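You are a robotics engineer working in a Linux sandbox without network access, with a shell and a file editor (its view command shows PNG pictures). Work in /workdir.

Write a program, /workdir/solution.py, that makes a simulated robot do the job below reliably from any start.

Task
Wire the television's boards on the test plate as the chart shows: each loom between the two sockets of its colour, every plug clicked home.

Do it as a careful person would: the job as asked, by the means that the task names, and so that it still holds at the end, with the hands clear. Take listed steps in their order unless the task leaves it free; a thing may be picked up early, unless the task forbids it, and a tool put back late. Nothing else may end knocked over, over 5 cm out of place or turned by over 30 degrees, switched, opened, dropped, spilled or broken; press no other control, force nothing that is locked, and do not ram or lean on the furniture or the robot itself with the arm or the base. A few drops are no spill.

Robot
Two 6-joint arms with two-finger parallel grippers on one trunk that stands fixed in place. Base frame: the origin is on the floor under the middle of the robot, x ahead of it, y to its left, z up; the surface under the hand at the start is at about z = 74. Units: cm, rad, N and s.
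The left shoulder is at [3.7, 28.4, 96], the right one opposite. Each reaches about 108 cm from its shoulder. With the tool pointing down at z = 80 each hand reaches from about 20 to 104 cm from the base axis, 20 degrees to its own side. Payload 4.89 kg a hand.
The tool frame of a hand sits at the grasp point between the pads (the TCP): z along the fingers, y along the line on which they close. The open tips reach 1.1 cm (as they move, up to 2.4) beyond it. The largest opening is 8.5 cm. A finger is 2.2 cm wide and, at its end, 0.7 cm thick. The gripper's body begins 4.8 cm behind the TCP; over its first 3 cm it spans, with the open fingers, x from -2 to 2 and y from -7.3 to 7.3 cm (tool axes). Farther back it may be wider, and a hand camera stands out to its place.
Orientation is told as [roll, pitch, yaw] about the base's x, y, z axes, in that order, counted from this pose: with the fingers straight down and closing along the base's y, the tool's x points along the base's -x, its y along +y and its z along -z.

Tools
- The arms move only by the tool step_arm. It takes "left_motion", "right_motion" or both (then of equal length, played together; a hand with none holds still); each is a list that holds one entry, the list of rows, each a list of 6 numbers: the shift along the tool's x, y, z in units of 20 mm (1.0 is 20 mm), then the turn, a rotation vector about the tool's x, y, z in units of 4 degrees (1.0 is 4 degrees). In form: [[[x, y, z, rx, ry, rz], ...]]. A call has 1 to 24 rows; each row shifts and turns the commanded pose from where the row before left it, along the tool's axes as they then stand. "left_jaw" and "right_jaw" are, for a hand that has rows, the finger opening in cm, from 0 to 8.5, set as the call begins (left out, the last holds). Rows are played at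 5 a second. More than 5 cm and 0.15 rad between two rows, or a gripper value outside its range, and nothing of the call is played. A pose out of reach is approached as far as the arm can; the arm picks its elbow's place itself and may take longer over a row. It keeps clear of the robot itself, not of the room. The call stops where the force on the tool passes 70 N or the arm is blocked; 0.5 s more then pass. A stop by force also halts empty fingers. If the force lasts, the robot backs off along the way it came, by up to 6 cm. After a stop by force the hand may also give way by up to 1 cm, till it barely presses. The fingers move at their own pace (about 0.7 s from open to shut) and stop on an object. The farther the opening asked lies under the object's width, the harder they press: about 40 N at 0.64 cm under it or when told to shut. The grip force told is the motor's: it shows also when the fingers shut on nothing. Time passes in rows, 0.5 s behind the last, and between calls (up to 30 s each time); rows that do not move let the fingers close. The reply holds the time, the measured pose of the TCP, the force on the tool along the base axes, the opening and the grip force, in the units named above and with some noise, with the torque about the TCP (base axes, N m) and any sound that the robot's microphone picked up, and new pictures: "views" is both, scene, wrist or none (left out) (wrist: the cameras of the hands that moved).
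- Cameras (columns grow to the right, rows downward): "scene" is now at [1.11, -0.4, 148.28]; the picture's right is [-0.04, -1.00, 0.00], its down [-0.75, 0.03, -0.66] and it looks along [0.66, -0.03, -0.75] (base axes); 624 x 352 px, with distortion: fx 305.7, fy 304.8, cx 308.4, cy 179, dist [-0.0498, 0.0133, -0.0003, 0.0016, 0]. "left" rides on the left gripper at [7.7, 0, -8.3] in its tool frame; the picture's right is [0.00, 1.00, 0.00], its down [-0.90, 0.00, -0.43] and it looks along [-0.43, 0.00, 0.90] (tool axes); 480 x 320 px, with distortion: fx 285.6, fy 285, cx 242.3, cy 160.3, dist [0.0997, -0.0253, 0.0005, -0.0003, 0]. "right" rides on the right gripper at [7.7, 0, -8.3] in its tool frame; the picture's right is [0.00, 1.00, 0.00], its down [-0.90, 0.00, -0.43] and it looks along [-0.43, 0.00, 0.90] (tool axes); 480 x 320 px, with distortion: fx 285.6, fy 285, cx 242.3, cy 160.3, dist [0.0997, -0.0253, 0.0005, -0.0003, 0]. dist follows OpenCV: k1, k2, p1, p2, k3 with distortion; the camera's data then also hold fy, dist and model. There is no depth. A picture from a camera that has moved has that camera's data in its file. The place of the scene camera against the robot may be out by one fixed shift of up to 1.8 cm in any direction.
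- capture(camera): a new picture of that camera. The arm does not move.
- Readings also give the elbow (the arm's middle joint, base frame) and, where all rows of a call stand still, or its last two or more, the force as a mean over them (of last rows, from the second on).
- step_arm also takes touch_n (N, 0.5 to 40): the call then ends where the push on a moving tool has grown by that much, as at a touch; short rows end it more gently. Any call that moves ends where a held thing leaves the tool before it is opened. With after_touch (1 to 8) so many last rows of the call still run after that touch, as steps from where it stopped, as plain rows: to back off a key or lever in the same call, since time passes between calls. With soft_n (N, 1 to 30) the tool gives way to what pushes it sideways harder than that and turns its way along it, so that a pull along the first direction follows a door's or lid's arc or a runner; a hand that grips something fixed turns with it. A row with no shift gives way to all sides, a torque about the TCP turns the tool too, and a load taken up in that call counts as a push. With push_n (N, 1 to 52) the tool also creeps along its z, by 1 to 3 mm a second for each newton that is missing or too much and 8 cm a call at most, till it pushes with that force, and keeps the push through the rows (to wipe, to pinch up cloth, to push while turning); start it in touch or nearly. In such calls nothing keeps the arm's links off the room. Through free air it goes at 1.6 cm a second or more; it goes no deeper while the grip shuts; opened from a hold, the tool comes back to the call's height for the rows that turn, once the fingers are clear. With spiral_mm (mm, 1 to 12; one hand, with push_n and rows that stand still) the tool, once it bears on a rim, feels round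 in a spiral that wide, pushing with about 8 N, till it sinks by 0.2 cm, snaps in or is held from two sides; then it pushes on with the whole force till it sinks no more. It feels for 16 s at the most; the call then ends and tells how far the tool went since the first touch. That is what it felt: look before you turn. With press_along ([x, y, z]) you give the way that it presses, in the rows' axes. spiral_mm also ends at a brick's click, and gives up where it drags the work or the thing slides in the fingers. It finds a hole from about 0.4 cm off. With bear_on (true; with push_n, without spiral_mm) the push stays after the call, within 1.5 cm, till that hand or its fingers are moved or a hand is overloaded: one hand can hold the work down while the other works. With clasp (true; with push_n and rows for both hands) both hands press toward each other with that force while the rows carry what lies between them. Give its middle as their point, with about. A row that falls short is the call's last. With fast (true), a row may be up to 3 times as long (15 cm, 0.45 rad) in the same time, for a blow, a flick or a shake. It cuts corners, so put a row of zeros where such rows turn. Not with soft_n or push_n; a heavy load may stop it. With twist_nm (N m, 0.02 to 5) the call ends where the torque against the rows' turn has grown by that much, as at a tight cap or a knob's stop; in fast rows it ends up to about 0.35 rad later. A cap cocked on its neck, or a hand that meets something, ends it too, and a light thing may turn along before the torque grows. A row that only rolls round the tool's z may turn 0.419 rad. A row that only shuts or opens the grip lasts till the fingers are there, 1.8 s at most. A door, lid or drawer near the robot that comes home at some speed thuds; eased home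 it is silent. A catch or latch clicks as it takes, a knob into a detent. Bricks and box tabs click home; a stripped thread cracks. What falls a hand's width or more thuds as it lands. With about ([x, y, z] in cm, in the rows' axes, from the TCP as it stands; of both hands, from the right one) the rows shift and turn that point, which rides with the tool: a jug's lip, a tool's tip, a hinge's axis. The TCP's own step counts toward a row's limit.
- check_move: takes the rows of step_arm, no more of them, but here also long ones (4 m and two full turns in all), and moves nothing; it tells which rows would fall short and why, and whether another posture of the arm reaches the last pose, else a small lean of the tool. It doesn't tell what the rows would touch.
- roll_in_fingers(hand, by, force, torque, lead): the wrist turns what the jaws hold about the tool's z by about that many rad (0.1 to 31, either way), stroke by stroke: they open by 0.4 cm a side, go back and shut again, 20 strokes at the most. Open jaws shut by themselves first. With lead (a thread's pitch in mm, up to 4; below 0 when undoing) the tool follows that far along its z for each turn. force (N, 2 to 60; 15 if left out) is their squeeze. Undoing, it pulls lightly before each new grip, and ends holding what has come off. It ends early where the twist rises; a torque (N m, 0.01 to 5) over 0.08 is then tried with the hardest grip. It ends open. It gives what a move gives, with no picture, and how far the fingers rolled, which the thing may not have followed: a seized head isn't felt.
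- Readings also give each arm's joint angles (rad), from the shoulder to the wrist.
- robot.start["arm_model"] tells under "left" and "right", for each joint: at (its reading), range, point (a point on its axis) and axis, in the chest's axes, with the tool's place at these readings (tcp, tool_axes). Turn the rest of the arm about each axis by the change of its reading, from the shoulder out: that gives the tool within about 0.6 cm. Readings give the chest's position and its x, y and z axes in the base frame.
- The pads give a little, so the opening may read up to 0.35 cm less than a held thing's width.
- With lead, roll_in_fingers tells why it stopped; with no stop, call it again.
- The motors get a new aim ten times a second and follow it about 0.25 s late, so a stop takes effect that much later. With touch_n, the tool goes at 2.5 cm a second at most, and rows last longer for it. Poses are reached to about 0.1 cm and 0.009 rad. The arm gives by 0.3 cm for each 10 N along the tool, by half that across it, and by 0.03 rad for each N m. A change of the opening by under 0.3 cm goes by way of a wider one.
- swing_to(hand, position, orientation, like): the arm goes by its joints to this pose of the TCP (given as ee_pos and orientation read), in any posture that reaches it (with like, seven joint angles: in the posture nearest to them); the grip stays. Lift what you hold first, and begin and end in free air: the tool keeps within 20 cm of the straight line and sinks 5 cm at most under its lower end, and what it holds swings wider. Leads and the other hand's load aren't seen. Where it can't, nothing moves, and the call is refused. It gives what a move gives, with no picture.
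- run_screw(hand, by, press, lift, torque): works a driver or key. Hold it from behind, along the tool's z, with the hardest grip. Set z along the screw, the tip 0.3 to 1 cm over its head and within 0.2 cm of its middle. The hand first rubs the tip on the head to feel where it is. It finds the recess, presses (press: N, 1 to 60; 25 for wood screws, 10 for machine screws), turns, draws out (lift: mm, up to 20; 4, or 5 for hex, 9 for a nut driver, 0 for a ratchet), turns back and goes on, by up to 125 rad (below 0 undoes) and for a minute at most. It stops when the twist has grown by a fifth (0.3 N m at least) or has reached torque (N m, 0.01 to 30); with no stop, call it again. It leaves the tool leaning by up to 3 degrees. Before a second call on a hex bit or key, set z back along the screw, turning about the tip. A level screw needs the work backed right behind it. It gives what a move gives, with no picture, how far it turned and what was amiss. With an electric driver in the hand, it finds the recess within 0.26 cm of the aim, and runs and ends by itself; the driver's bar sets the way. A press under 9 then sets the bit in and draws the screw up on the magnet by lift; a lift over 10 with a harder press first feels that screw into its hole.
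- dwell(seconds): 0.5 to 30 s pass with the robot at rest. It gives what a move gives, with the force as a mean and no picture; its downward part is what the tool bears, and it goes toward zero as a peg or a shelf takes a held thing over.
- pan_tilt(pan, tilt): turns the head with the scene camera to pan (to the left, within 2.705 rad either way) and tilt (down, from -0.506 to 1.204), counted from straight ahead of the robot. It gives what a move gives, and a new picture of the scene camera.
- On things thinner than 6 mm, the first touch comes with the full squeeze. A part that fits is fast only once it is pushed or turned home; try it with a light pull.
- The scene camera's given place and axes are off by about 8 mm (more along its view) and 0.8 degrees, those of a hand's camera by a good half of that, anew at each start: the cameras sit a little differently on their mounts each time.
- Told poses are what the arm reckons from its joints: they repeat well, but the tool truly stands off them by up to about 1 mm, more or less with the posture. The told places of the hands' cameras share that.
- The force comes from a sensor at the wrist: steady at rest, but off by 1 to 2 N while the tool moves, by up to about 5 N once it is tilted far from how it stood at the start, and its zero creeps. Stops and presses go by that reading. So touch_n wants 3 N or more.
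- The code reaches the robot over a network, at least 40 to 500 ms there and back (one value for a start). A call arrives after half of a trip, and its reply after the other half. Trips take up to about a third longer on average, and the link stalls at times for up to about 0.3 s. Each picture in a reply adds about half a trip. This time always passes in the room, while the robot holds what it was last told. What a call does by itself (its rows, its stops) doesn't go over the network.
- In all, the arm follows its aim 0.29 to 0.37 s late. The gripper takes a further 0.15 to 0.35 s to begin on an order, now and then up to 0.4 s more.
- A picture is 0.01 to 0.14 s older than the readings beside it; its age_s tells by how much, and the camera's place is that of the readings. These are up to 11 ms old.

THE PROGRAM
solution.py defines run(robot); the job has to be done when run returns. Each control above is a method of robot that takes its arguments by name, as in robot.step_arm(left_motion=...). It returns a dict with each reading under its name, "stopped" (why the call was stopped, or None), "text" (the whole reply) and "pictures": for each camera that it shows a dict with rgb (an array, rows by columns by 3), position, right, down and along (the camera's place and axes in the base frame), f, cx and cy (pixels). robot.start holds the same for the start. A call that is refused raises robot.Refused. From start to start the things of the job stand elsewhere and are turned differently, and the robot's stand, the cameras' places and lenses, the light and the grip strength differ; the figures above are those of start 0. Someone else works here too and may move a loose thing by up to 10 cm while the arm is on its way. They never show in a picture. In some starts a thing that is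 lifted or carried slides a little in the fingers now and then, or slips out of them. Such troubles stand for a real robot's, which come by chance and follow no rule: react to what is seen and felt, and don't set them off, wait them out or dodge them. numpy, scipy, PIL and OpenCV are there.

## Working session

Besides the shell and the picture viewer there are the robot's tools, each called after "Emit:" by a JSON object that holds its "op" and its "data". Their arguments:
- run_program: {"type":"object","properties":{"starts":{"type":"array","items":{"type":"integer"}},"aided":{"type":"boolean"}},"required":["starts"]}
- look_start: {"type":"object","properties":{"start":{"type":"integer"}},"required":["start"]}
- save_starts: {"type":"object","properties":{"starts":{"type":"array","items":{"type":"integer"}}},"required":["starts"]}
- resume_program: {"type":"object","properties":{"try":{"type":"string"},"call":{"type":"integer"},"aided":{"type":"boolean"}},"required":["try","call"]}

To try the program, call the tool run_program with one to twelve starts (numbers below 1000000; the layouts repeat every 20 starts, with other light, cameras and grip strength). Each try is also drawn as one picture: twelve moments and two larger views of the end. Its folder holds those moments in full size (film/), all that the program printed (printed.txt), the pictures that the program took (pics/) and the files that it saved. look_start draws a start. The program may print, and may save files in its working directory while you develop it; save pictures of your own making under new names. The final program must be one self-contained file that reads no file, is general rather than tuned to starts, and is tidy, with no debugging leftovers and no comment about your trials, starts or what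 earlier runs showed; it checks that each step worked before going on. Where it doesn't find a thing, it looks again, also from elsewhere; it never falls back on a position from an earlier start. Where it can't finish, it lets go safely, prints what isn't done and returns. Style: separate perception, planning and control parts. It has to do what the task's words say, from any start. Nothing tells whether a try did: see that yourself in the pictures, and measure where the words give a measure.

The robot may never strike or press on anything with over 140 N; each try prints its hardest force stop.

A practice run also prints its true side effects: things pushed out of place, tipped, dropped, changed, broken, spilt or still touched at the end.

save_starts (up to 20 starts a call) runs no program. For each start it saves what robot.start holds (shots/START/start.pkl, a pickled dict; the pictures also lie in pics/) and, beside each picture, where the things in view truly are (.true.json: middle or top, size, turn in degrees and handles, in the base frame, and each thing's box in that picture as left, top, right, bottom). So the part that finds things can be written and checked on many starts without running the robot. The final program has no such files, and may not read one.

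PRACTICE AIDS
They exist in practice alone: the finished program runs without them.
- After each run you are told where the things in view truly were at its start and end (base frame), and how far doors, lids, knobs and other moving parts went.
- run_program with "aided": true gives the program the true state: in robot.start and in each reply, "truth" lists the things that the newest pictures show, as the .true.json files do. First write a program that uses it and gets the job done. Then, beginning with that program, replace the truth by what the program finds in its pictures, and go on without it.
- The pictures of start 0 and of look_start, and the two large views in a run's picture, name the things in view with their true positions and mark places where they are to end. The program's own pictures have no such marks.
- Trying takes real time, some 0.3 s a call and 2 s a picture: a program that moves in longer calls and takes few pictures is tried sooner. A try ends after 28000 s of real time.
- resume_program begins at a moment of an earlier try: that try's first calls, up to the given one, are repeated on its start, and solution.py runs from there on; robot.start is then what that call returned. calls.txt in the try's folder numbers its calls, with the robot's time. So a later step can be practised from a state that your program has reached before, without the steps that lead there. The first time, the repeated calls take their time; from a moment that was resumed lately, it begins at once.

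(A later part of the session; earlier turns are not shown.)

```bash
cd /workdir && cat src/g_job.py
```

```text
# =============================================================================================
# THE JOB
# =============================================================================================

# Views of the sockets for the left hand, mirrored for the right: target, distance, yaw, lean.
SURVEY_VIEWS = (((0, 4, 2.5), 30, 0, 0), ((-4, 6, 2.5), 18, 0, 30),
                ((2, 6, 2.5), 19, -35, 0), ((0, 7, 2.5), 20, 90, -55))
# The spots, left of the plate, round which the table is looked over; mirrored for the right.
TABLE_SPOTS = ((-4, 28), (-20, 14), (8, 40))
LOOKING_JAW = 4.0
STEPS_PER_TURN, MOST_TURNS = 10, 12


class Bench:
    """What is known of the plate, the chart and the looms."""

    def __init__(self, plate, chart):
        self.survey, self.chart = Survey(plate), chart
        self.home = set()   # (colour, index) of the sockets with a plug clicked home
        self.lying = {}     # colour: the Loom, while neither plug is home
        self.loose = {}     # colour: the pose of the other plug, while one is home
        self.sway = {}      # colour: the side to which its arch leans

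    @property
    def plate(self):
        return self.survey.plate

    def seat(self, colour, k):
        return seat_pose(self.plate, colour, k)

    def empty(self, colour):
        return [k for k in (0, 1) if (colour, k) not in self.home]

    def room(self, without=None):
        """All that is in the way, but for the loose parts of the loom `without`."""
        boxes = fixed_boxes(self.plate, self.chart) + [plug_box(colour, self.seat(colour, k)) for colour, k in self.home]
        leads, arches = [], []
        for colour in SOCKETS:
            empty = self.empty(colour)
            if colour == without:
                continue
            if not empty:
                sway = 6 * self.sway.get(colour, 0) * self.plate.R[:, 1]
                arches.append(lead_between(self.seat(colour, 0), self.seat(colour, 1), sway))
            elif len(empty) == 1 and colour in self.loose:
                boxes.append(plug_box(colour, self.loose[colour]))
                arches.append(lead_between(self.seat(colour, 1 - empty[0]), self.loose[colour]))
            elif colour in self.lying:
                boxes += [plug_box(colour, plug) for plug in self.lying[colour].plugs]
                leads.append(self.lying[colour].lead)
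        return Room(self.plate.p[2], boxes, leads, arches)


class Job:
    def __init__(self, robot):
        self.robot, self.bench = robot, None
        readings = dict(robot.start)
        self.arms = {hand: Arm(robot, hand, readings) for hand in HANDS}
        self.models = {colour: PlugModel(colour) for colour in SOCKETS}
        self.worker = {colour: self.arm_for(pair[0][1]) for colour, pair in SOCKETS.items()}
        self.last_held = {}     # colour: where the loom was when it was last let go
        self.relaid = set()     # the looms that have been moved on the table
        self.tried = {}         # colour: the places where its second plug has been set down anew

    def arm_for(self, side):
        return self.arms["left" if side > 0 else "right"]

    def both_arms(self, colour):
        return self.worker[colour], self.arm_for(-self.worker[colour].side)

    # ----- moving an empty hand -------------------------------------------------------------

    def park(self, arm):
        spot = Pose(np.array([50, 56 * arm.side, TABLE_Z + 34]), TOOL_DOWN)
        if arm.aim.gap(spot)[0] > 1:
            arm.go_towards([raised(arm.aim, TABLE_Z + TRAVEL_HEIGHT + 4, arm.side), spot], jaw=WIDE_OPEN)

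    def way_to(self, arm, goal, jaw):
        """Waypoints to a pose, once the other arm is out of the way."""
        self.park(self.arm_for(-arm.side))
        return self.bench.room().route(arm.aim, goal, max(jaw, arm.jaw), arm.side)

    def travel(self, arm, goal, jaw):
        arm.go(self.way_to(arm, goal, jaw), jaw=jaw, rest=2)

    def withdraw(self, arm, jaw, room=None):
        """Open the fingers and draw the hand back."""
        arm.set_jaw(jaw)
        arm.go_towards((room or self.bench.room()).way_out(arm.aim, jaw), step=1.2)

    # ----- looking --------------------------------------------------------------------------

    def view(self, arm):
        return View(arm.picture(), self.bench.survey.mount[arm.hand])

    def view_from(self, arm, pose, jaw=WIDE_OPEN):
        self.travel(arm, pose, jaw)
        return self.view(arm)

    def views_from(self, arm, poses, jaw):
        """Views from those of the poses that are in reach."""
        for pose in poses:
            if arm.reaches(self.way_to(arm, pose, jaw)):
                yield self.view_from(arm, pose, jaw)

    def find_bench(self):
        """Find the plate and the chart, then fix the plate and the hand cameras by the sockets."""
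        for arm in self.arms.values():
            self.park(arm)
        pan, tilt = self.robot.start["head pan, tilt"]
        for to_left, down in ((0, 0), (0, -0.15), (0.4, 0), (-0.4, 0), (0, 0.2)):
            scene = View(self.robot.pan_tilt(pan=pan + to_left, tilt=min(tilt + down, 1.2))["pictures"]["scene"])
            plate = find_plate(scene)
            if plate:
                self.bench = Bench(plate, find_chart(scene, plate))
                if self.bench.chart:
                    break
        if not self.bench:
            raise Trouble("the test plate is nowhere to be seen")
        survey = self.bench.survey
        for arm in self.arms.values():
            for k, (target, distance, yaw, lean) in enumerate(SURVEY_VIEWS):
                target = survey.plate.apply(np.multiply(target, [1, arm.side, 1]))
                view = self.view_from(arm, camera_pose(target, distance, tool_axes(yaw * arm.side, lean)))
                plate = align_plate(view, survey.plate, 7) if k == 0 else survey.plate
                if not survey.sightings:
                    survey.plate = plate
                survey.add(arm.hand, view, spot_mouths(view, plate, 0.9))
                survey.solve()
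            if survey.count(arm.hand) < 2:
                raise Trouble(f"the {arm.hand} hand's camera does not make out the sockets")

    def look_over(self, arm, spot):
        """Note the looms that lie flat on the table round a spot on this arm's side of the plate."""
        bench = self.bench
        target = bench.plate.apply([spot[0], spot[1] * arm.side, PLUG_HALF_THICK])
        for view in self.views_from(arm, [camera_pose(target, 40, tool_axes(90 * arm.side, -25.5))], WIDE_OPEN):
            points = level_grid(Pose(target, bench.plate.R), np.arange(-32, 32, 0.3), np.arange(-24, 24, 0.3))
            points = points[view.shows(view.project(points), 8) & beside_plate(bench.plate, points)]
            if bench.chart:
                points = points[~behind_chart(view, bench.plate @ bench.chart, points)]
            for colour in (colour for colour in SOCKETS if len(bench.empty(colour)) == 2):
                loom = find_loom(self.models[colour], view, clear_of_cloth([view], bench.plate, colour, points))
                known = bench.lying.get(colour)
                if loom and (not known or self.worker[colour] is arm or loom.merit > known.merit):
                    bench.lying[colour], self.worker[colour] = loom, arm

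    def loose_plugs(self, colour, views, centre, reach):
        """Fits of this colour's loose plugs within `reach` of `centre`, the best first."""
        room, steps = self.bench.room(colour), np.arange(-reach, reach, 0.3)
        ground = Pose(np.append(centre[:2], room.table), np.eye(3))
        points = np.vstack([level_grid(ground, steps, steps, z).reshape(-1, 3) for z in np.arange(0.5, 6.5, 0.3)])
        points = clear_of_cloth(views, self.bench.plate, colour, points)
        fits = find_anyhow(self.models[colour], views, points, room.table, lambda places: room.box_gap(places) > 0.33)
        return [fit for fit in fits if fit[1] > FAIR_FIT]

    def look_closely(self, arm, colour, centre):
        """The loose plug at about `centre`, or None, and the views that show it."""
        views = []
        for view in self.views_from(arm, viewpoints(self.bench.room(), centre, LOOKING_JAW), LOOKING_JAW):
            views.append(view)
            plug, score = max(self.loose_plugs(colour, views, centre, 4), default=(None, 0),
                              key=lambda fit: min(fit[1], SURE_FIT) - 0.01 * np.linalg.norm(fit[0].p - centre))
            if len(views) == 3 or score > SURE_FIT:
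                return plug, views
        return None, views

    def search(self, arm, colour, centres, wanted):
        """Loose plugs in any attitude, sought from high up round one centre after another."""
        found = []
        for centre in centres:
            centre = np.append(centre[:2], self.bench.plate.p[2] + 2)
            poses = [camera_pose(centre, 35, tool_axes(yaw, 3)) for yaw in (-75, -25, 25, 75)]
            found += self.loose_plugs(colour, list(self.views_from(arm, poses, WIDE_OPEN)), centre, 15)
            found = distinct_fits(found)[:wanted]
            if len(found) == wanted and found[-1][1] > SURE_FIT:
                break
        if len(found) < wanted:
            raise Trouble("a plug is nowhere to be seen")
        return [plug for plug, _ in found]

    def find_loose_loom(self, colour):
        """A loom that is not plugged in: looked for flat on the table, then anywhere and in any attitude."""
        bench, (arm, other_arm) = self.bench, self.both_arms(colour)
        before = bench.lying.pop(colour, None)
        centres = [self.last_held.pop(colour)] if colour in self.last_held else []
        looks = [(arm, TABLE_SPOTS[0])] if centres else itertools.product((arm, other_arm), TABLE_SPOTS)
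        for look in looks:
            self.look_over(*look)
            if colour in bench.lying:
                return bench.lying[colour]
        centres += [before.plugs[0].p] if before else []
        centres += [bench.plate.apply([x, y * arm.side, 0]) for y in (5, 30) for x in (-14, 10)]
        plugs = self.search(arm, colour, centres, 2)
        bench.lying[colour], self.last_held[colour] = Loom(tuple(plugs), lead_between(*plugs), FAIR_FIT), plugs[0].p
        return bench.lying[colour]

    def inspect(self):
        """Look at the wired sockets; those without a plug down in them no longer count as done."""
        bench = self.bench
        for arm in self.arms.values():
            arm.heard.clear()
            sockets = [(colour, k) for colour, k in bench.home if SOCKETS[colour][0][1] * arm.side > 0]
            target = bench.plate.apply([0, 8 * arm.side, 3])
            poses = [camera_pose(target, 33, tool_axes(yaw, 12)) for yaw in (-20, 20)] if sockets else []
            views = list(self.views_from(arm, poses, WIDE_OPEN))
            mouths = set().union(*(spot_mouths(view, bench.plate, 0.4, sockets) for view in views))
            for colour, k in sockets:
                seat = bench.seat(colour, k)
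                heights = [height_in_socket(self.models[colour], view, seat)[0] for view in views]
                if (colour, k) in mouths or min(heights, default=0) > 0.35:
                    bench.home.remove((colour, k))
                    bench.loose[colour], self.last_held[colour] = seat.shifted(0.7 * Z), seat.p

    # ----- handling -------------------------------------------------------------------------

    def close_on(self, arm, plug, grasp):
        """From the start of the run-up, take a plug."""
        tool = plug @ grasp.hold
        arm.go([backed(tool, 1.5)], step=1.5, jaw=grasp.jaw, rest=2)
        arm.play(between(arm.aim, tool, 0.3), touch_n=6)
        if arm.pose.gap(tool)[0] > 0.45:
            raise Trouble("the fingers met something short of the plug")
        arm.grip(grasp.width)

    def press_home(self, arm, colour, k, held, spiral_mm):
        """Press the held plug down.  It is home if it clicks, or is both felt and seen to be at its seat."""
        seat = self.bench.seat(colour, k)
        if not arm.press_down(spiral_mm):
            height, score = height_in_socket(self.models[colour], self.view(arm), seat)
            if height > 0.12 or score < FAIR_FIT or (arm.pose @ held).p[2] > seat.p[2] + 0.15:
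                return False
        self.bench.home.add((colour, k))
        return True

    def plug_in(self, arm, colour, k, grasp):
        """Click the held plug, which hangs over its socket, home."""
        model, seat, held = self.models[colour], self.bench.seat(colour, k), grasp.hold.inverse()
        spread = HELD_SPREAD if abs(held.R[1, 1]) > 0.5 else HELD_BY_FACES_SPREAD
        for spiral_mm, ahead in ((4, 0), (6, 0), (6, 0.3), (6, -0.3)):
            arm.go([seat.shifted(HOVER * Z) @ held.inverse()], step=1, rest=2)
            if not arm.held_width:
                raise Trouble("the plug has slipped out of the fingers")
            seen, score = model.refine([self.view(arm)], arm.pose @ held, spread)
            if score > FAIR_FIT:
                held = arm.pose.inverse() @ seen
            arm.go([seat.shifted(0.9 * Z + ahead * X) @ held.inverse()], step=1, rest=2)
            if self.press_home(arm, colour, k, held, spiral_mm):
                return
        raise Trouble("the plug does not click home")

    def shift_plug(self, colour, views, room, moves):
        """Move a plug by its lead, in the best way that either arm can follow.  Returns where to."""
        lead, refused = trace_lead(views, colour, moves[0].start, 5.0), []
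        for grasp, path in shift_plans(room, lead, moves):
            tools = [pose @ grasp.hold for pose in path]
            if any(tools[0].gap(first)[1] + tools[-1].gap(last)[1] < 0.2 for first, *_, last in refused):
                continue
            for arm in self.both_arms(colour):
                if arm.reaches(self.way_to(arm, backed(tools[0]), grasp.jaw) + tools):
                    self.travel(arm, backed(tools[0]), grasp.jaw)
                    self.close_on(arm, path[0], grasp)
                    arm.go(tools[1:3] + [tools[3].shifted(Z)], step=1.0, angle=0.08)
                    arm.play(between(arm.aim, tools[3], 0.3), touch_n=6)
                    self.withdraw(arm, grasp.jaw + 0.4, room)
                    return path[-1]
            refused.append(tools)
        raise Trouble("the plug lies where neither it nor its lead can be taken")

    def lay_ready(self, arm, colour, plugs, stand):
        """Move a loom that cannot be taken as it lies, plug by plug, to a free place on the table."""
        bench, refused = self.bench, []
        room = bench.room(colour)
        for goals, (grasp, rise) in lying_places(room, bench.plate, colour, *plugs, stand):
            if any(distance < 3 and angle < 0.2 for distance, angle in map(goals[0].gap, refused)):
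                continue
            outwards = 1.5 * unit((goals[0].p - [0, 28 * arm.side, 0]) * [1, 1, 0])
            tools = [pose @ grasp.hold for pose in [goals[0].shifted(outwards), goals[0].shifted(-outwards), *rise]]
            if arm.reaches(self.way_to(arm, backed(tools[0]), grasp.jaw) + tools):
                break
            refused.append(goals[0])
        else:
            raise Trouble("there is no free place to take the loom from")
        self.relaid.add(colour)
        plugs = list(plugs)
        for k in sorted((0, 1), key=lambda k: -np.linalg.norm(goals[k].p - plugs[1 - k].p)):
            distance, angle = plugs[k].gap(goals[k])
            if distance < 0.6 and angle < 0.2:
                continue
            plug, views = self.look_closely(arm, colour, plugs[k].p)
            if not plug or np.linalg.norm(plug.p - plugs[1 - k].p) < 1:
                return
            on_plate = room.box_gap(lead_between(plug, plugs[1 - k]) * [1, 1, 0] + room.table * Z).min() < -0.3
            moves = [Move(start, goals[k], TRAVEL_HEIGHT * on_plate, start.gap(goals[k])[1])
                     for start in faces(plug, goals[k])]
            self.last_held[colour] = goals[k].p
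            plugs[k] = self.shift_plug(colour, views, room.plus([plug_box(colour, plugs[1 - k])]), moves)

    def plan_first(self, arm, colour, plug, twin, stand):
        """(grasp, tool poses that stand the loom up, tool poses that carry it), all in reach; or None."""
        room, seat = self.bench.room(colour), self.bench.seat(colour, 0)
        if not lies_ready(plug, twin, room.table):
            return None
        for grasp, rise in pick_plans(room, colour, plug, twin, seat):
            tool = plug @ grasp.hold
            way_in = self.way_to(arm, backed(tool), grasp.jaw) + [tool]
            routes = carry_routes(room, rise[-1], seat, stand, grasp)
            rise = [pose @ grasp.hold for pose in rise]
            for route in routes[:4] if arm.reaches(way_in + rise) else ():
                route = [pose @ grasp.hold for pose in route]
                if arm.reaches(way_in + rise + route):
                    return grasp, rise, route
        return None

    def first_plug(self, colour):
        """Take a loom from the table, stand one plug beside the far socket and click the other into it."""
        bench, model = self.bench, self.models[colour]
        loom = self.find_loose_loom(colour)
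        arm, room, seat = self.worker[colour], bench.room(colour), bench.seat(colour, 0)
        stand = choose_stand(room, colour, seat, bench.seat(colour, 1))
        plug, twin = lead_plug(loom.plugs, stand)
        tangled = colour not in self.relaid and room.lead_gap(loom.lead) < 2 * LEAD_RADIUS
        plan = None if tangled else self.plan_first(arm, colour, plug, twin, stand)
        if plan:
            view = self.view_from(arm, backed(plug @ plan[0].hold), 6.0)
            (plug, score), (twin, _) = (model.refine([view], pose, LYING_SPREAD) for pose in (plug, twin))
            if score < FAIR_FIT:
                raise Trouble("the loom is no longer where it was")
            plan = self.plan_first(arm, colour, plug, twin, stand)
        if not plan:
            self.lay_ready(arm, colour, (plug, twin), stand)
            return
        grasp, rise, route = plan
        try:
            self.close_on(arm, plug, grasp)
            arm.go(rise[:2], step=1.0, angle=0.08)
            arm.go(rise[2:] + route[:3], step=2.0, angle=0.08, rest=5)
            arm.go(route[3:], step=1.0)
            self.plug_in(arm, colour, 0, grasp)
        finally:
            self.last_held[colour] = arm.aim.p
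        bench.loose[colour], bench.sway[colour] = stand_pose(room, colour, seat, stand), math.copysign(1, stand[1])
        self.withdraw(arm, grasp.jaw)

    def plan_second(self, colour, plug, seat):
        """(arm, the plug's pose by the face that suits, grasp, tool poses to over the socket), all in reach; or None."""
        room = self.bench.room(colour)
        for pose, kind in itertools.product(faces(plug, seat), GRASP_KINDS):
            grasp = best_grasp(room, pose, seat, body_grasps(colour, kind))
            if grasp:
                tool, *route = (at @ grasp.hold for at in [pose] + fetch_route(room, pose, seat, grasp))
                for arm in self.both_arms(colour):
                    if arm.reaches(self.way_to(arm, backed(tool), grasp.jaw) + [tool] + route):
                        return arm, pose, grasp, route
        return None

    def set_down_anew(self, colour, views, plug, seated, seat):
        """Stand up or lay aside a second plug that cannot be taken; by preference where it has not been put before."""
        room, tried = self.bench.room(colour), self.tried.setdefault(colour, [])
        stand = stand_pose(room, colour, seated, choose_stand(room, colour, seated, seat))
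        moves = standing_moves(plug, seated, stand) + list(itertools.islice(lying_moves(room, colour, plug, seated), 12))
        moves = [replace(move, cost=move.cost + sum(math.dist(move.goal.p, p) < 1.5 for p in tried)) for move in moves]
        own_lead = [lead_between(seated, plug)[:15]] + [lead_between(seated, stand, sway * X)[:24] for sway in (-4, 0, 4)]
        self.bench.loose[colour] = self.shift_plug(colour, views, room.plus(arches=own_lead), moves)
        tried.append(self.bench.loose[colour].p)

    def second_plug(self, colour):
        """Fetch a loom's loose plug and click it into the empty socket."""
        bench, model, arm = self.bench, self.models[colour], self.worker[colour]
        k = bench.empty(colour)[0]
        seat, seated = bench.seat(colour, k), bench.seat(colour, 1 - k)
        plug, views = self.look_closely(arm, colour, bench.loose[colour].p)
        if not plug:
            centres = [(seated.p + bench.loose[colour].p) / 2] + [seated.p + 14 * way for way in (-X, Y, -Y, X)]
            bench.loose[colour], = self.search(arm, colour, centres, 1)
            return
        bench.loose[colour] = plug
        plan = self.plan_second(colour, plug, seat)
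        if plan:
            views.append(self.view_from(plan[0], backed(plan[1] @ plan[2].hold), LOOKING_JAW))
            plug, score = model.refine(views if len(views) == 3 else model.clearest(views, plug), plug, NEAR_SPREAD)
            if score < FAIR_FIT:
                raise Trouble("the second plug is no longer where it was")
            plan = self.plan_second(colour, plug, seat)
        if not plan:
            self.set_down_anew(colour, views, plug, seated, seat)
            return
        arm, plug, grasp, route = plan
        self.close_on(arm, plug, grasp)
        in_mouth = np.all(abs(seat.local(plug.p)) < [0.3, 0.3, 0.6])
        if not (in_mouth and self.press_home(arm, colour, k, grasp.hold.inverse(), 2)):
            arm.go(route, step=1.2, angle=0.08)
            self.plug_in(arm, colour, k, grasp)
        self.withdraw(arm, grasp.jaw)

    # ----- the order of the work ------------------------------------------------------------

    def let_go(self):
        """Put back what is held, higher up if it now hangs by its lead, and draw the hand away."""
        for arm in self.arms.values():
            with contextlib.suppress(Trouble):
                if arm.jaw == 0 and arm.opening > 0.2:
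                    arm.retrace(0 if arm.held_width else 3.5)
            with contextlib.suppress(Trouble):
                if arm.jaw == 0 or arm.aim.p[2] < TABLE_Z + 8:
                    self.withdraw(arm, arm.jaw or min(max(arm.opening + 1.0, 2.0), WIDE_OPEN))

    def attempt(self, step, *details):
        try:
            step(*details)
        except Trouble as trouble:
            print(*details, trouble, sep=": ")
            self.let_go()

    def wire(self, colour):
        for _ in range(STEPS_PER_TURN):
            empty = self.bench.empty(colour)
            if empty:
                self.attempt(self.first_plug if len(empty) == 2 else self.second_plug, colour)

    def unwired(self):
        return [colour for colour in SOCKETS if not self.bench or self.bench.empty(colour)]

    def do(self):
        """Wire loom after loom.  One that comes out again goes first, one that fails goes last."""
        self.find_bench()
        queue = list(SOCKETS)
        for _ in range(MOST_TURNS):
            colour = queue.pop(0)
            self.wire(colour)
            if self.bench.empty(colour):
                queue.append(colour)
            if not queue or any("pop" in sound for arm in self.arms.values() for sound in arm.heard):
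                self.attempt(self.inspect)
                queue = [colour for colour in self.unwired() if colour not in queue] + queue
            if not queue:
                return

    def stand_back(self):
        self.let_go()
        for arm in self.arms.values():
            with contextlib.suppress(Trouble):
                self.park(arm)


def run(robot):
    job = Job(robot)
    try:
        job.attempt(job.do)
    finally:
        job.stand_back()
        unwired = job.unwired()
        print("Not done, the looms: " + ", ".join(unwired) if unwired else "All five looms are wired.")
```

```bash
cd /workdir && cat src/e_plan.py
```

```text
# =============================================================================================
# PLANNING
# =============================================================================================

TOOL_DOWN = np.diag([-1.0, 1.0, -1.0])
CAMERA_AT = np.array([7.7, 0.0, -8.3])
CAMERA_ALONG = unit([-0.43, 0.0, 0.90])
OTHER_FACE = Pose(np.zeros(3), turn(math.pi * Z))  # a plug is the same from both faces
WIDE_OPEN = 8.5
RUN_UP = 7.0        # the straight way to a grasp, along the fingers
HOVER = 2.5         # a held plug waits this high over its seat
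TRAVEL_HEIGHT = 24.0
SHOULDER, WRIST_BEHIND, EASY_REACH = np.array([3.7, 28.4, 96.0]), 24.2, 81.0

# Kinds of grasp, in the order of preference: the fingers' slants, and their spin about the plug (degrees).
BY_SIDES, STEEPLY = ((48, 55, 62, 70), 0), ((35, 41), 0)
GRASP_KINDS = (BY_SIDES, STEEPLY, ((38, 48, 62), 90), ((38, 48, 62), -90))

# Where a loom's second plug can be stood, from its first socket and along the plate's axes.
STANDS = {"blue": ((0.7, 8.3),), "green": ((0, -13.2),), "orange": ((0, -8.8),),
          "yellow": ((0, 8.5), (0, -8.0)), "red": ((-0.3, -9.0),)}
SPARE_STANDS = tuple(itertools.product((0, -3, 3, -6, 6), (-8.5, 8.5, -5.5, 5.5)))
# Seen from a plug that is held tongue-down, its twin hangs this far aside and below.
HANG_ASIDE, HANG_BELOW = 4.0, 13.6
ARCH_LIFT = 17.0    # a plug raised this high draws its fallen lead upright


def tool_axes(yaw, lean):
    """Tool axes with the fingers pointing down and, by `lean`, towards the heading `yaw` (degrees)."""
    return turn(math.radians(yaw) * Z) @ turn(-math.radians(lean) * Y) @ TOOL_DOWN


def camera_pose(target, distance, axes):
    """The tool pose with these axes from which the hand camera looks at `target`."""
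    return Pose(np.asarray(target, float) - axes @ (CAMERA_ALONG * distance + CAMERA_AT), axes)


def between(start, end, step=3.0, angle=0.12):
    """Evenly spaced poses from one pose (left out) to another."""
    distance, spin = start.gap(end)
    count = max(1, math.ceil(distance / step), math.ceil(spin / angle))
    return [start.towards(end, (k + 1) / count) for k in range(count)]


def along(poses, step=3.0, angle=0.25):
    return poses[:1] + [pose for a, b in zip(poses, poses[1:]) for pose in between(a, b, step, angle)]


def backed(tool, by=RUN_UP):
    return tool.shifted(-by * tool.R[:, 2])


def at_height(pose, z):
    return pose.shifted((z - pose.p[2]) * Z)


def raised(tool, z, side):
    """A tool pose at least this high, drawn towards the robot if the arm on that side would have to stretch."""
    tool = at_height(tool, max(tool.p[2], z))
    ahead, aside, up = backed(tool, WRIST_BEHIND).p - SHOULDER * [1, side, 1]
    return tool.shifted(-np.clip(ahead - math.sqrt(max(EASY_REACH ** 2 - aside ** 2 - up ** 2, 0)), 0, 15) * X)


def finger_reach(opening):
    """How far the fingertips stand beyond the TCP."""
    return 2.44 - 1.32 * ((opening - 1.5) / 7) ** 2


@functools.lru_cache(maxsize=None)
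def hand_shape(opening):
    """The hand as balls in the tool frame, one a row: x, y, z, radius."""
    tip, gap = finger_reach(opening), opening / 2
    balls = [(0, 0, z, 3.9) for z in (-9, -12.5, -16, -19)] + [(0, 0, -23.8, 4.6)]
    balls += [(8.0, 0, -9.5, 2.1), (5.0, 0, -10, 1.2), (-5.0, 0, -8.5, 2.2)]  # the camera, its stalk, the block opposite
    for sign in (-1, 1):
        balls += [(0, sign * (gap + 1.5), -3.8, 2), (0, sign * 4.9, -6.5, 2)]
        for back, x, y in itertools.product((0, 0.4, 0.9, 1.6, 2.6), np.linspace(-1.1, 1.1, 5), (0, 0.4, 0.8)):
            balls.append((x, sign * (gap + y), tip - back, 0))
        for back, x in itertools.product((0.55, 1.0, 1.5, 2.1, 2.8, 3.5, 4.3, 5.1), (-0.9, 0, 0.9)):
            out = np.interp(back, (0.55, 1.8, 3.4, 5.1), (1.45, 1.8, 2.4, 3.1))
            balls.append((x, sign * (gap + out), tip - back, 0))
    return np.array(balls)


def box_in(frame, low, high):
    low, high = np.array(low, float), np.array(high, float)
    return Pose(frame.apply((low + high) / 2), frame.R), (high - low) / 2


def plug_box(colour, plug):
    half = PLUG_WIDTH[colour] / 2
    return box_in(plug, (-PLUG_HALF_THICK, -half, PLUG_BACK), (PLUG_HALF_THICK, half, PLUG_TIP))


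def lead_between(first, second, sway=np.zeros(3)):
    """Points along the curve that a lead takes between its two plugs."""
    ends = [plug.apply(PLUG_BACK * Z) for plug in (first, second)]
    pull = 0.72 * math.sqrt(max(LEAD_LENGTH ** 2 - np.sum((ends[0] - ends[1]) ** 2), 0)) - 0.4 * np.linalg.norm(sway)
    bends = [end - pull * plug.R[:, 2] + sway for end, plug in zip(ends, (first, second))]
    t = np.linspace(0, 1, 30)[:, None]
    return (1 - t) ** 3 * ends[0] + 3 * (1 - t) * t * ((1 - t) * bends[0] + t * bends[1]) + t ** 3 * ends[1]


def seat_pose(plate, colour, k):
    """Where a plug is when it is home in a socket."""
    return plate @ Pose(np.array(SOCKETS[colour][k]) + PLUG_FRONT * Z, plug_axes(-Z, -X))


def fixed_boxes(plate, chart):
    """The plate with all that stands on it, and the chart (or the strip where it may be)."""
    boxes = [box_in(plate, (x0, y0, -1), (x1, y1, top)) for x0, x1, y0, y1, top in PLATE_PARTS]
    for colour, _, mouth in all_sockets():
        half = np.array([SOCKET_HALF_THICK, PLUG_WIDTH[colour] / 2 + SOCKET_WALL, 0])
        boxes.append(box_in(plate, mouth - half - 2 * Z, mouth + half))
    foot = plate @ (chart or plate_pose(PLATE_HALF[0] + 3, 0, 0, 0))
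    half = CHART_HALF_WIDTH + (1 if chart else 12)
    boxes.append(box_in(foot.nudged([0, 0, 0, 0, CHART_LEAN, 0]), (-0.8, -half, -1), (14, half, CHART_LENGTH + 2)))
    return boxes


class Room:
    """What the hand keeps off: the table, boxes and lying leads, and arched leads, which give way."""

    def __init__(self, table, boxes, leads=(), arches=()):
        self.table, self.boxes, self.leads, self.arches = table, list(boxes), list(leads), list(arches)
        self.middles, self.axes, self.halves = map(np.array, zip(*((f.p, f.R, half) for f, half in self.boxes)))
        self.lead_tree, self.arch_tree = (cKDTree(np.vstack([[0, 0, -999], *lines])) for lines in (leads, arches))

    def plus(self, boxes=(), leads=(), arches=()):
        return Room(self.table, self.boxes + list(boxes), self.leads + list(leads), self.arches + list(arches))

    def box_gap(self, points):
        """Each point's distance from the nearest box; below zero inside one."""
        over = abs(np.einsum("nbi,bij->nbj", points[:, None] - self.middles, self.axes)) - self.halves
        return (np.linalg.norm(np.maximum(over, 0), axis=-1) + np.minimum(over.max(-1), 0)).min(1)

    def lead_gap(self, points):
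        return float(self.lead_tree.query(points)[0].min())

    def gap(self, tools, opening):
        """The hand's least distance from firm things.  The table is well known and may just be touched."""
        shape = hand_shape(opening)
        points, radii = np.vstack([tool.apply(shape[:, :3]) for tool in tools]), np.tile(shape[:, 3], len(tools))
        gaps = np.minimum(self.box_gap(points), self.lead_tree.query(points)[0] - LEAD_RADIUS) - radii
        height = np.min(points[:, 2] - radii) - self.table
        return float(min(gaps.min(), 0.4 + min(height, 8 * height)))

    def arch_gaps(self, tools, opening):
        shape = hand_shape(opening)
        return np.array([np.min(self.arch_tree.query(tool.apply(shape[:, :3]))[0] - shape[:, 3]) for tool in tools])

    def brush(self, tools, opening):
        """How much the hand comes among the arches on its way through these poses."""
        return float(np.maximum(1.5 - self.arch_gaps(tools, opening), 0).sum())

    def free(self, tools, opening, margin):
        return self.arch_gaps(tools, opening).min() > margin and self.gap(tools, opening) > margin

    def way_out(self, tool, opening):
        """Waypoints that draw the hand back.  From under an arch it first slips out low and sideways."""
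        def trouble(way):
            tools, rising = along([tool] + way, 1.5)[2:], between(*([tool] + way)[-2:], 1.5)
            return (self.brush(rising, opening) + 0.1 * self.brush(tools, opening) + 0.3 * len(tools)
                    + 10 * max(0.5 - self.gap(tools, opening), 0))

        clear, well_clear = (tool.nudged(times * np.array([1.35, 0, -1.9, 0, 0, 0])) for times in (1, 2.5))
        beside = [clear.nudged([0, aside, 0, 0, 0, 0]) for aside in (-8, -5, 5, 8)]
        ways = [[backed(tool, RUN_UP + 2)], [well_clear, backed(well_clear, 5)]]
        return min(ways + [[clear, out, backed(out)] for out in beside], key=trouble)

    def route(self, start, goal, opening, side):
        """Waypoints for an empty hand: straight where that is free, else over the top."""
        if self.free(along([start, goal]), opening, 2.0):
            return [goal]
        return [raised(tool, self.table + TRAVEL_HEIGHT, side) for tool in (start, goal)] + [goal]


@dataclass(frozen=True)
class Grasp:
    """The tool in the plug's frame, the width between the shut pads, and the play at each open one."""
    hold: Pose
    width: float
    play: float
    cost: float

    @property
    def jaw(self):
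        return round(self.width + 2 * self.play, 2)


def slanted(tip, slant, width, spin):
    """A hold across the plug's y, the fingers slanted from its face towards its tongue; then spun about its z."""
    sin, cos = math.sin(slant), math.cos(slant)
    axes = np.array([[sin, 0, -cos], [0, 1, 0], [cos, 0, sin]])
    return Pose(np.zeros(3), turn(math.radians(spin) * Z)) @ Pose(np.array(tip) - finger_reach(width) * axes[:, 2], axes)


@functools.lru_cache(maxsize=None)
def body_grasps(colour, kind=BY_SIDES):
    """Grasps by a plug's narrow sides or, with a spin, its faces that leave the pads clear of the socket; the best first."""
    slants, spin = kind
    width, deep = (2 * PLUG_HALF_THICK, PLUG_WIDTH[colour] / 2) if spin else (PLUG_WIDTH[colour], PLUG_HALF_THICK)
    side = np.array(list(itertools.product(np.linspace(-0.9, 0.9, 10) * deep, [0], np.linspace(-1.3, 0.6, 20))))
    grasps = []
    for degrees, spare, out in itertools.product(slants, (0.4, 0.6, 0.85, 1.1),
                                                 (-0.5, -0.15, 0.2, 0.5) if spin else (0.25, 0.4, 0.48, 0.6)):
        slant = math.radians(degrees)
        tip = (out, 0, PLUG_FRONT - spare - min((deep + SOCKET_WALL - out) / math.tan(slant), 1.1 * math.cos(slant)))
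        on_pad = slanted(tip, slant, width, 0).local(side)
        covered = np.mean((abs(on_pad[:, 0]) < 1.1) & (on_pad[:, 2] < finger_reach(width)))
        for play in (0.65, 0.5, 0.35):
            cost = 0.85 * (0.6 - covered) + 0.008 * abs(degrees - 55) + 2 * (0.65 - play) ** 2
            grasps.append(Grasp(slanted(tip, slant, width, spin), width, play, cost))
    return sorted(grasps, key=lambda grasp: grasp.cost)


@functools.lru_cache(maxsize=None)
def lead_grasps(behind):
    """Pinches, from all sides, of a straight lead so far behind its plug.  Shallow ones by a pad's corner are poor."""
    grasps = []
    for degrees, spin, (deep, play, cost) in itertools.product(
            (0, 20, 35, 50), range(0, 360, 20),
            ((1.6, 0.9, 0), (0.9, 0.6, 0.15), (0.65, 0.55, 0.25), (0.4, 0.55, 0.35), (0.4, 0.35, 0.5))):
        slant = math.radians(degrees)
        tip = (1.1 * math.sin(slant) - deep, 0, PLUG_BACK - behind + 1 - 1.1 * math.cos(slant))
        hold = slanted(tip, slant, 2 * LEAD_RADIUS, spin)
        grasps.append(Grasp(hold, 2 * LEAD_RADIUS, play, cost + 0.2 * behind + 0.002 * degrees / deep ** 2))
    return grasps


def pinch_places(plug, lead):
    """(distance behind the plug, the pose that the plug would have if its lead ran straight on from there)."""
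    yield 1.3, plug
    for k in (4, 6):
        way = unit(lead[k - 1] - lead[k + 1])
        axes = plug_axes(way, unit(np.cross(np.cross(way, plug.R[:, 0]), way)))
        yield k * LEAD_STEP, Pose(lead[k] + (k * LEAD_STEP - PLUG_BACK) * way, axes)


def best_grasp(room, plug, goal, grasps):
    """The grasp with the best balance of room and firmness, both at `plug` and at `goal`; or None."""
    enough, best = 0.45, (-math.inf, None)
    for grasp in grasps:
        if enough - grasp.cost <= best[0]:
            break
        tool = plug @ grasp.hold
        gap = room.gap([tool], grasp.jaw)
        if gap > 0 and min(gap, enough) - grasp.cost > best[0]:
            gap = min(gap, room.gap([goal @ grasp.hold] + [backed(tool, by) for by in (1, 3, RUN_UP)], grasp.jaw))
            if gap > 0 and min(gap, enough) - grasp.cost > best[0]:
                best = (min(gap, enough) - grasp.cost, grasp)
    return best[1]


def stand_pose(room, colour, seat, stand):
    """A plug on its tongue at `stand` from a seat, let down onto what is there."""
    pose = at_height(seat.nudged([-stand[0], stand[1], 0, 0, 0, 0]), room.table + PLUG_TIP)
    corners = np.array(list(itertools.product((-0.3, 0.3), PLUG_WIDTH[colour] * np.array([-0.4, 0, 0.4]), [PLUG_TIP])))
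    while room.box_gap(pose.apply(corners)).min() < 0:
        pose = pose.shifted(0.1 * Z)
    return pose


def choose_stand(room, colour, seat, other_seat):
    """A place beside `seat` from which a standing plug can be taken to the other seat."""
    def hand_at(stand):
        plug = stand_pose(room, colour, seat, stand)
        grasp = plug.p[2] < seat.p[2] + 1 and best_grasp(room, plug, other_seat, body_grasps(colour))
        return grasp and [plug @ grasp.hold, backed(plug @ grasp.hold, 3)]

    for stand in STANDS[colour]:
        if hand_at(stand):
            return stand
    hands = {stand: hand_at(stand) for stand in SPARE_STANDS}
    return min((stand for stand in hands if hands[stand]), default=STANDS[colour][0],
               key=lambda stand: room.brush(hands[stand], 3.0) + 0.2 * math.dist(stand, STANDS[colour][0]))


def faces(plug, like):
    """The plug's two equal poses, the one whose face is nearer to `like`'s first."""
    return sorted((plug, plug @ OTHER_FACE), key=lambda pose: pose.gap(like)[1])


def face_up(plug):
    return plug if plug.R[2, 0] > 0 else plug @ OTHER_FACE


def lead_plug(plugs, stand):
    """A lying loom's plugs, first the one that, stood up, has its twin on the side of the stand."""
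    first, second = map(face_up, plugs)
    aside = first.local(second.p)[1] - second.local(first.p)[1]
    return (first, second) if aside * stand[1] > 0 else (second, first)


def lies_ready(plug, twin, table):
    """Whether a loom lies flat on the table in a U, its plugs side by side."""
    _, aside, ahead = plug.local(twin.p)
    return (min(plug.R[2, 0], twin.R[2, 0]) > 0.85 and max(plug.p[2], twin.p[2]) < table + 1.3
            and plug.R[:, 2] @ twin.R[:, 2] > 0.6 and 2.5 < abs(aside) < 9 and abs(ahead) < 3.5)


def stand_up(plug, twin, swing):
    """Plug poses that raise a lying loom's U upright, close to the table, and lift it.

    The U also swings about the twin, by `swing` degrees, so that the wrist comes towards the robot.
    """
    heading = unit(plug.R[:, 2] * [1, 1, 0])
    spin = turn(math.copysign(math.radians(swing), heading[1]) * Z)
    upright = Pose(twin.p + spin @ (plug.p - twin.p) + 2.5 * Z, spin @ plug_axes(-Z, heading))
    return [plug.shifted(1.5 * Z), upright, upright.shifted(16 * Z)]


def pick_plans(room, colour, plug, twin, seat, margin=0.5):
    """Ways to take a lying loom and stand it up, as (grasp, plug poses), the plainest first."""
    grasp = best_grasp(room.plus([plug_box(colour, twin)]), plug, seat, body_grasps(colour))
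    for swing in (0, 15, 30, 45, 60) if grasp else ():
        rise = stand_up(plug, twin, swing)
        tools = along([pose @ grasp.hold for pose in rise])
        if room.free(tools, grasp.width, 0.3) and room.free(tools[4:], grasp.width, margin):
            yield grasp, rise


def carry_routes(room, start, seat, stand, grasp):
    """Plug poses from a lifted loom to over its first socket, setting the twin on its stand; the best first."""
    side = math.copysign(1, stand[1])
    over = seat.shifted(seat.R @ [-stand[0], stand[1] - side * HANG_ASIDE, 0])
    landing = [over.shifted(16 * Z), over.shifted(3.5 * Z), seat.shifted(HOVER * Z)]
    hanging = np.array([[0, side * 4.7, below] for below in np.linspace(0, HANG_BELOW + PLUG_TIP, 6)])
    routes = []
    for height, inwards in itertools.product((23, 28, 34), (0, 7, 14)):
        top = room.table + height
        route = [start, at_height(start.shifted(-inwards * X), top), at_height(over, top)]
        poses = along(route)
        points = np.vstack([pose.apply(hanging) for pose in poses])
        gap = min(room.box_gap(points).min(), room.arch_tree.query(points)[0].min() - 2,
                  room.gap([pose @ grasp.hold for pose in poses], grasp.width))
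        routes.append((0.02 * (height + inwards) - min(gap, 3.0), route[1:] + landing))
    return [route for _, route in sorted(routes, key=lambda entry: entry[0])]


def fetch_route(room, plug, seat, grasp):
    """Plug poses from where a loom's second plug stands to over its socket."""
    def trouble(route):
        poses = along(route, 1.5)
        tools = [pose @ grasp.hold for pose in poses]
        gap = min(room.gap(tools, grasp.width), room.box_gap(np.array([pose.apply(PLUG_TIP * Z) for pose in poses])).min())
        return room.brush(tools, grasp.width) + 0.05 * len(poses) + 10 * max(0.8 - gap, 0)

    routes = []
    for rise, back, share in itertools.product((0.5, 3, 6), (0, 2), (0, 0.6, 1)):
        top = max(seat.p[2] + HOVER, plug.p[2] + 1.5) + rise
        corner = seat.shifted(seat.R @ [back, share * seat.local(plug.p)[1], 0])
        routes.append([at_height(plug, top), at_height(corner, top), seat.shifted(HOVER * Z)])
    return min(routes, key=trouble)


@dataclass(frozen=True)
class Move:
    """A plug's move by its lead: from, to, how high over the table at least, and what speaks against it."""
    start: Pose
    goal: Pose
    height: float
    cost: float


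def shift_plans(room, lead, moves):
    """Ways to make one of the moves, as (grasp, plug poses), the best first."""
    plans = []
    for move, behind, start in ((move, *place) for move in moves for place in pinch_places(move.start, lead)):
        top = max(start.p[2] + 1, move.goal.p[2] + 1, room.table + move.height)
        while room.box_gap(np.array([at_height(pose, top).p for pose in along([start, move.goal], 1.0)])).min() < 1.5:
            top += 0.5
        path = [start, at_height(start, top), at_height(move.goal, top), move.goal]
        for grasp in lead_grasps(behind):
            ends = [start @ grasp.hold, move.goal @ grasp.hold]
            gap = room.gap(ends, grasp.jaw) if max(tool.R[2, 2] for tool in ends) < -0.45 else 0
            if gap <= 0:
                continue
            tools = along([backed(ends[0])] + [pose @ grasp.hold for pose in path] + [backed(ends[1])], 4, 0.5)
            awkward = sum(0.3 * abs(tool.R[2, 1]) + 0.3 * max(-tool.R[0, 2], 0) + 0.1 * tool.R[0, 0] for tool in ends)
            if room.gap(tools, grasp.jaw) > 0:
                cost = move.cost + grasp.cost + awkward + 0.05 * room.brush(tools, grasp.jaw) - min(gap, 0.6)
                plans.append((cost, grasp, path))
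    return [plan[1:] for plan in sorted(plans, key=lambda plan: plan[0])]


def standing_moves(plug, seated, stand):
    """Moves that put a second plug back on its stand with the bend of its lead towards the seated plug."""
    side = math.copysign(1, stand.local(seated.p)[1])
    start = min(faces(plug, stand),
                key=lambda pose: pose.gap(stand)[1] - 0.25 * np.clip(side * pose.local(seated.p)[1], -4, 4))
    return [Move(start, stand.nudged([0, 0, 0, 0, 0, spin]), ARCH_LIFT, abs(spin) / 3 + 2 * (1 + plug.R[2, 2]))
            for spin in (0, -0.45, 0.45)]


def lying_moves(room, colour, plug, seated):
    """Moves that lay a fallen second plug on a level place with room for the fingers, the shortest first."""
    if plug.R[2, 2] < -0.8:
        return
    heading = unit(plug.R[:, 2] * [1, 1, 0])
    start = Pose(plug.p, plug_axes(plug.R[:, 2], np.cross(plug.R[:, 2], unit(np.cross(Z, heading)))))
    half, steps, moves = PLUG_WIDTH[colour] / 2, np.arange(-9, 9.1, 0.75), []
    under = np.array(list(itertools.product([-PLUG_HALF_THICK - 0.1], (-half / 2, half / 2), (PLUG_BACK, PLUG_FRONT))))
    grasp = next(grasp for grasp in body_grasps(colour, STEEPLY) if grasp.play > 0.6)
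    for x, y, level, spin in itertools.product(steps, steps, (0, PLATE_TOP, BOARD_Z), (0, -0.45, 0.45, -0.9, 0.9)):
        middle = np.append(plug.p[:2] + [x, y], room.table + level + PLUG_HALF_THICK)
        goal = Pose(middle, plug_axes(turn(spin * Z) @ heading, Z))
        moves.append(Move(start, goal, 0, 0.15 * math.hypot(x, y) + 0.4 * abs(spin)))
    for move in sorted(moves, key=lambda move: move.cost):
        points, tool = move.goal.apply(under), move.goal @ grasp.hold
        borne = points[0, 2] < room.table or room.box_gap(points).max() < 0
        if (borne and room.box_gap(points + 0.6 * Z).min() > 0.4 and np.linalg.norm(move.goal.p - seated.p) < 15
                and min(room.gap([tool, backed(tool)], grasp.jaw + more) for more in (0, 1)) > 0):
            yield move


def lying_places(room, plate, colour, plug, twin, stand):
    """Pairs of poses beside the plate to which a loom's plugs can be moved for picking; the nearest first."""
    aside = math.copysign(PLUG_WIDTH[colour] + 3.2, stand[1])
    side = math.copysign(1, plate.local(plug.p + twin.p - plate.p)[1])
    pairs = []
    for x, y, heading in itertools.product(np.arange(-26, 21, 1.5), np.arange(22, 37, 1.5), range(45, 136, 15)):
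        tongue = turn(-side * math.radians(heading) * Z) @ X
        first = plate @ Pose(np.array([x, side * y, PLUG_HALF_THICK]), plug_axes(tongue, Z))
        pairs.append((first, first.shifted(aside * first.R[:, 1])))
    if lies_ready(plug, plug.shifted(aside * plug.R[:, 1]), room.table):
        pairs.append((plug, plug.shifted(aside * plug.R[:, 1])))
    if lies_ready(twin, twin.shifted(aside * twin.R[:, 1]), room.table):
        pairs.append((twin.shifted(-aside * twin.R[:, 1]), twin))

    def effort(pair):
        return sum(np.linalg.norm(new.p - old.p) + 5 * np.linalg.norm(new.R[:, 2] - old.R[:, 2])
                   for new, old in zip(pair, (plug, twin)))

    for first, second in sorted(pairs, key=effort):
        middles, lead = np.array([first.p, second.p]), lead_between(first, second)
        if min(room.box_gap(middles).min(), room.lead_gap(middles)) > 3.0 and room.box_gap(lead).min() > 0.8 < room.lead_gap(lead):
            plan = next(pick_plans(room, colour, first, second, seat_pose(plate, colour, 0), 1.5), None)
            if plan:
                yield (first, second), plan


def viewpoints(room, target, opening):
    """Free tool poses that show `target`: low and near ones first, each well apart from the one before."""
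    options = []
    for yaw, (distance, lean) in itertools.product(range(-75, 76, 15), ((23, 30), (28, 20), (33, 5))):
        pose = camera_pose(target, distance, tool_axes(yaw, lean))
        if room.free([pose], opening, 1.5):
            options.append((0.1 * distance + 0.015 * abs(abs(yaw) - 25), pose))
    taken = []
    while options:
        def worth(option):
            sight = option[1].R @ CAMERA_ALONG
            apart = min((math.acos(min(1.0, sight @ other.R @ CAMERA_ALONG)) for other in taken), default=0)
            return 4 * min(apart, 0.8) - option[0]

        taken.append(options.pop(max(range(len(options)), key=lambda k: worth(options[k])))[1])
        yield taken[-1]
```

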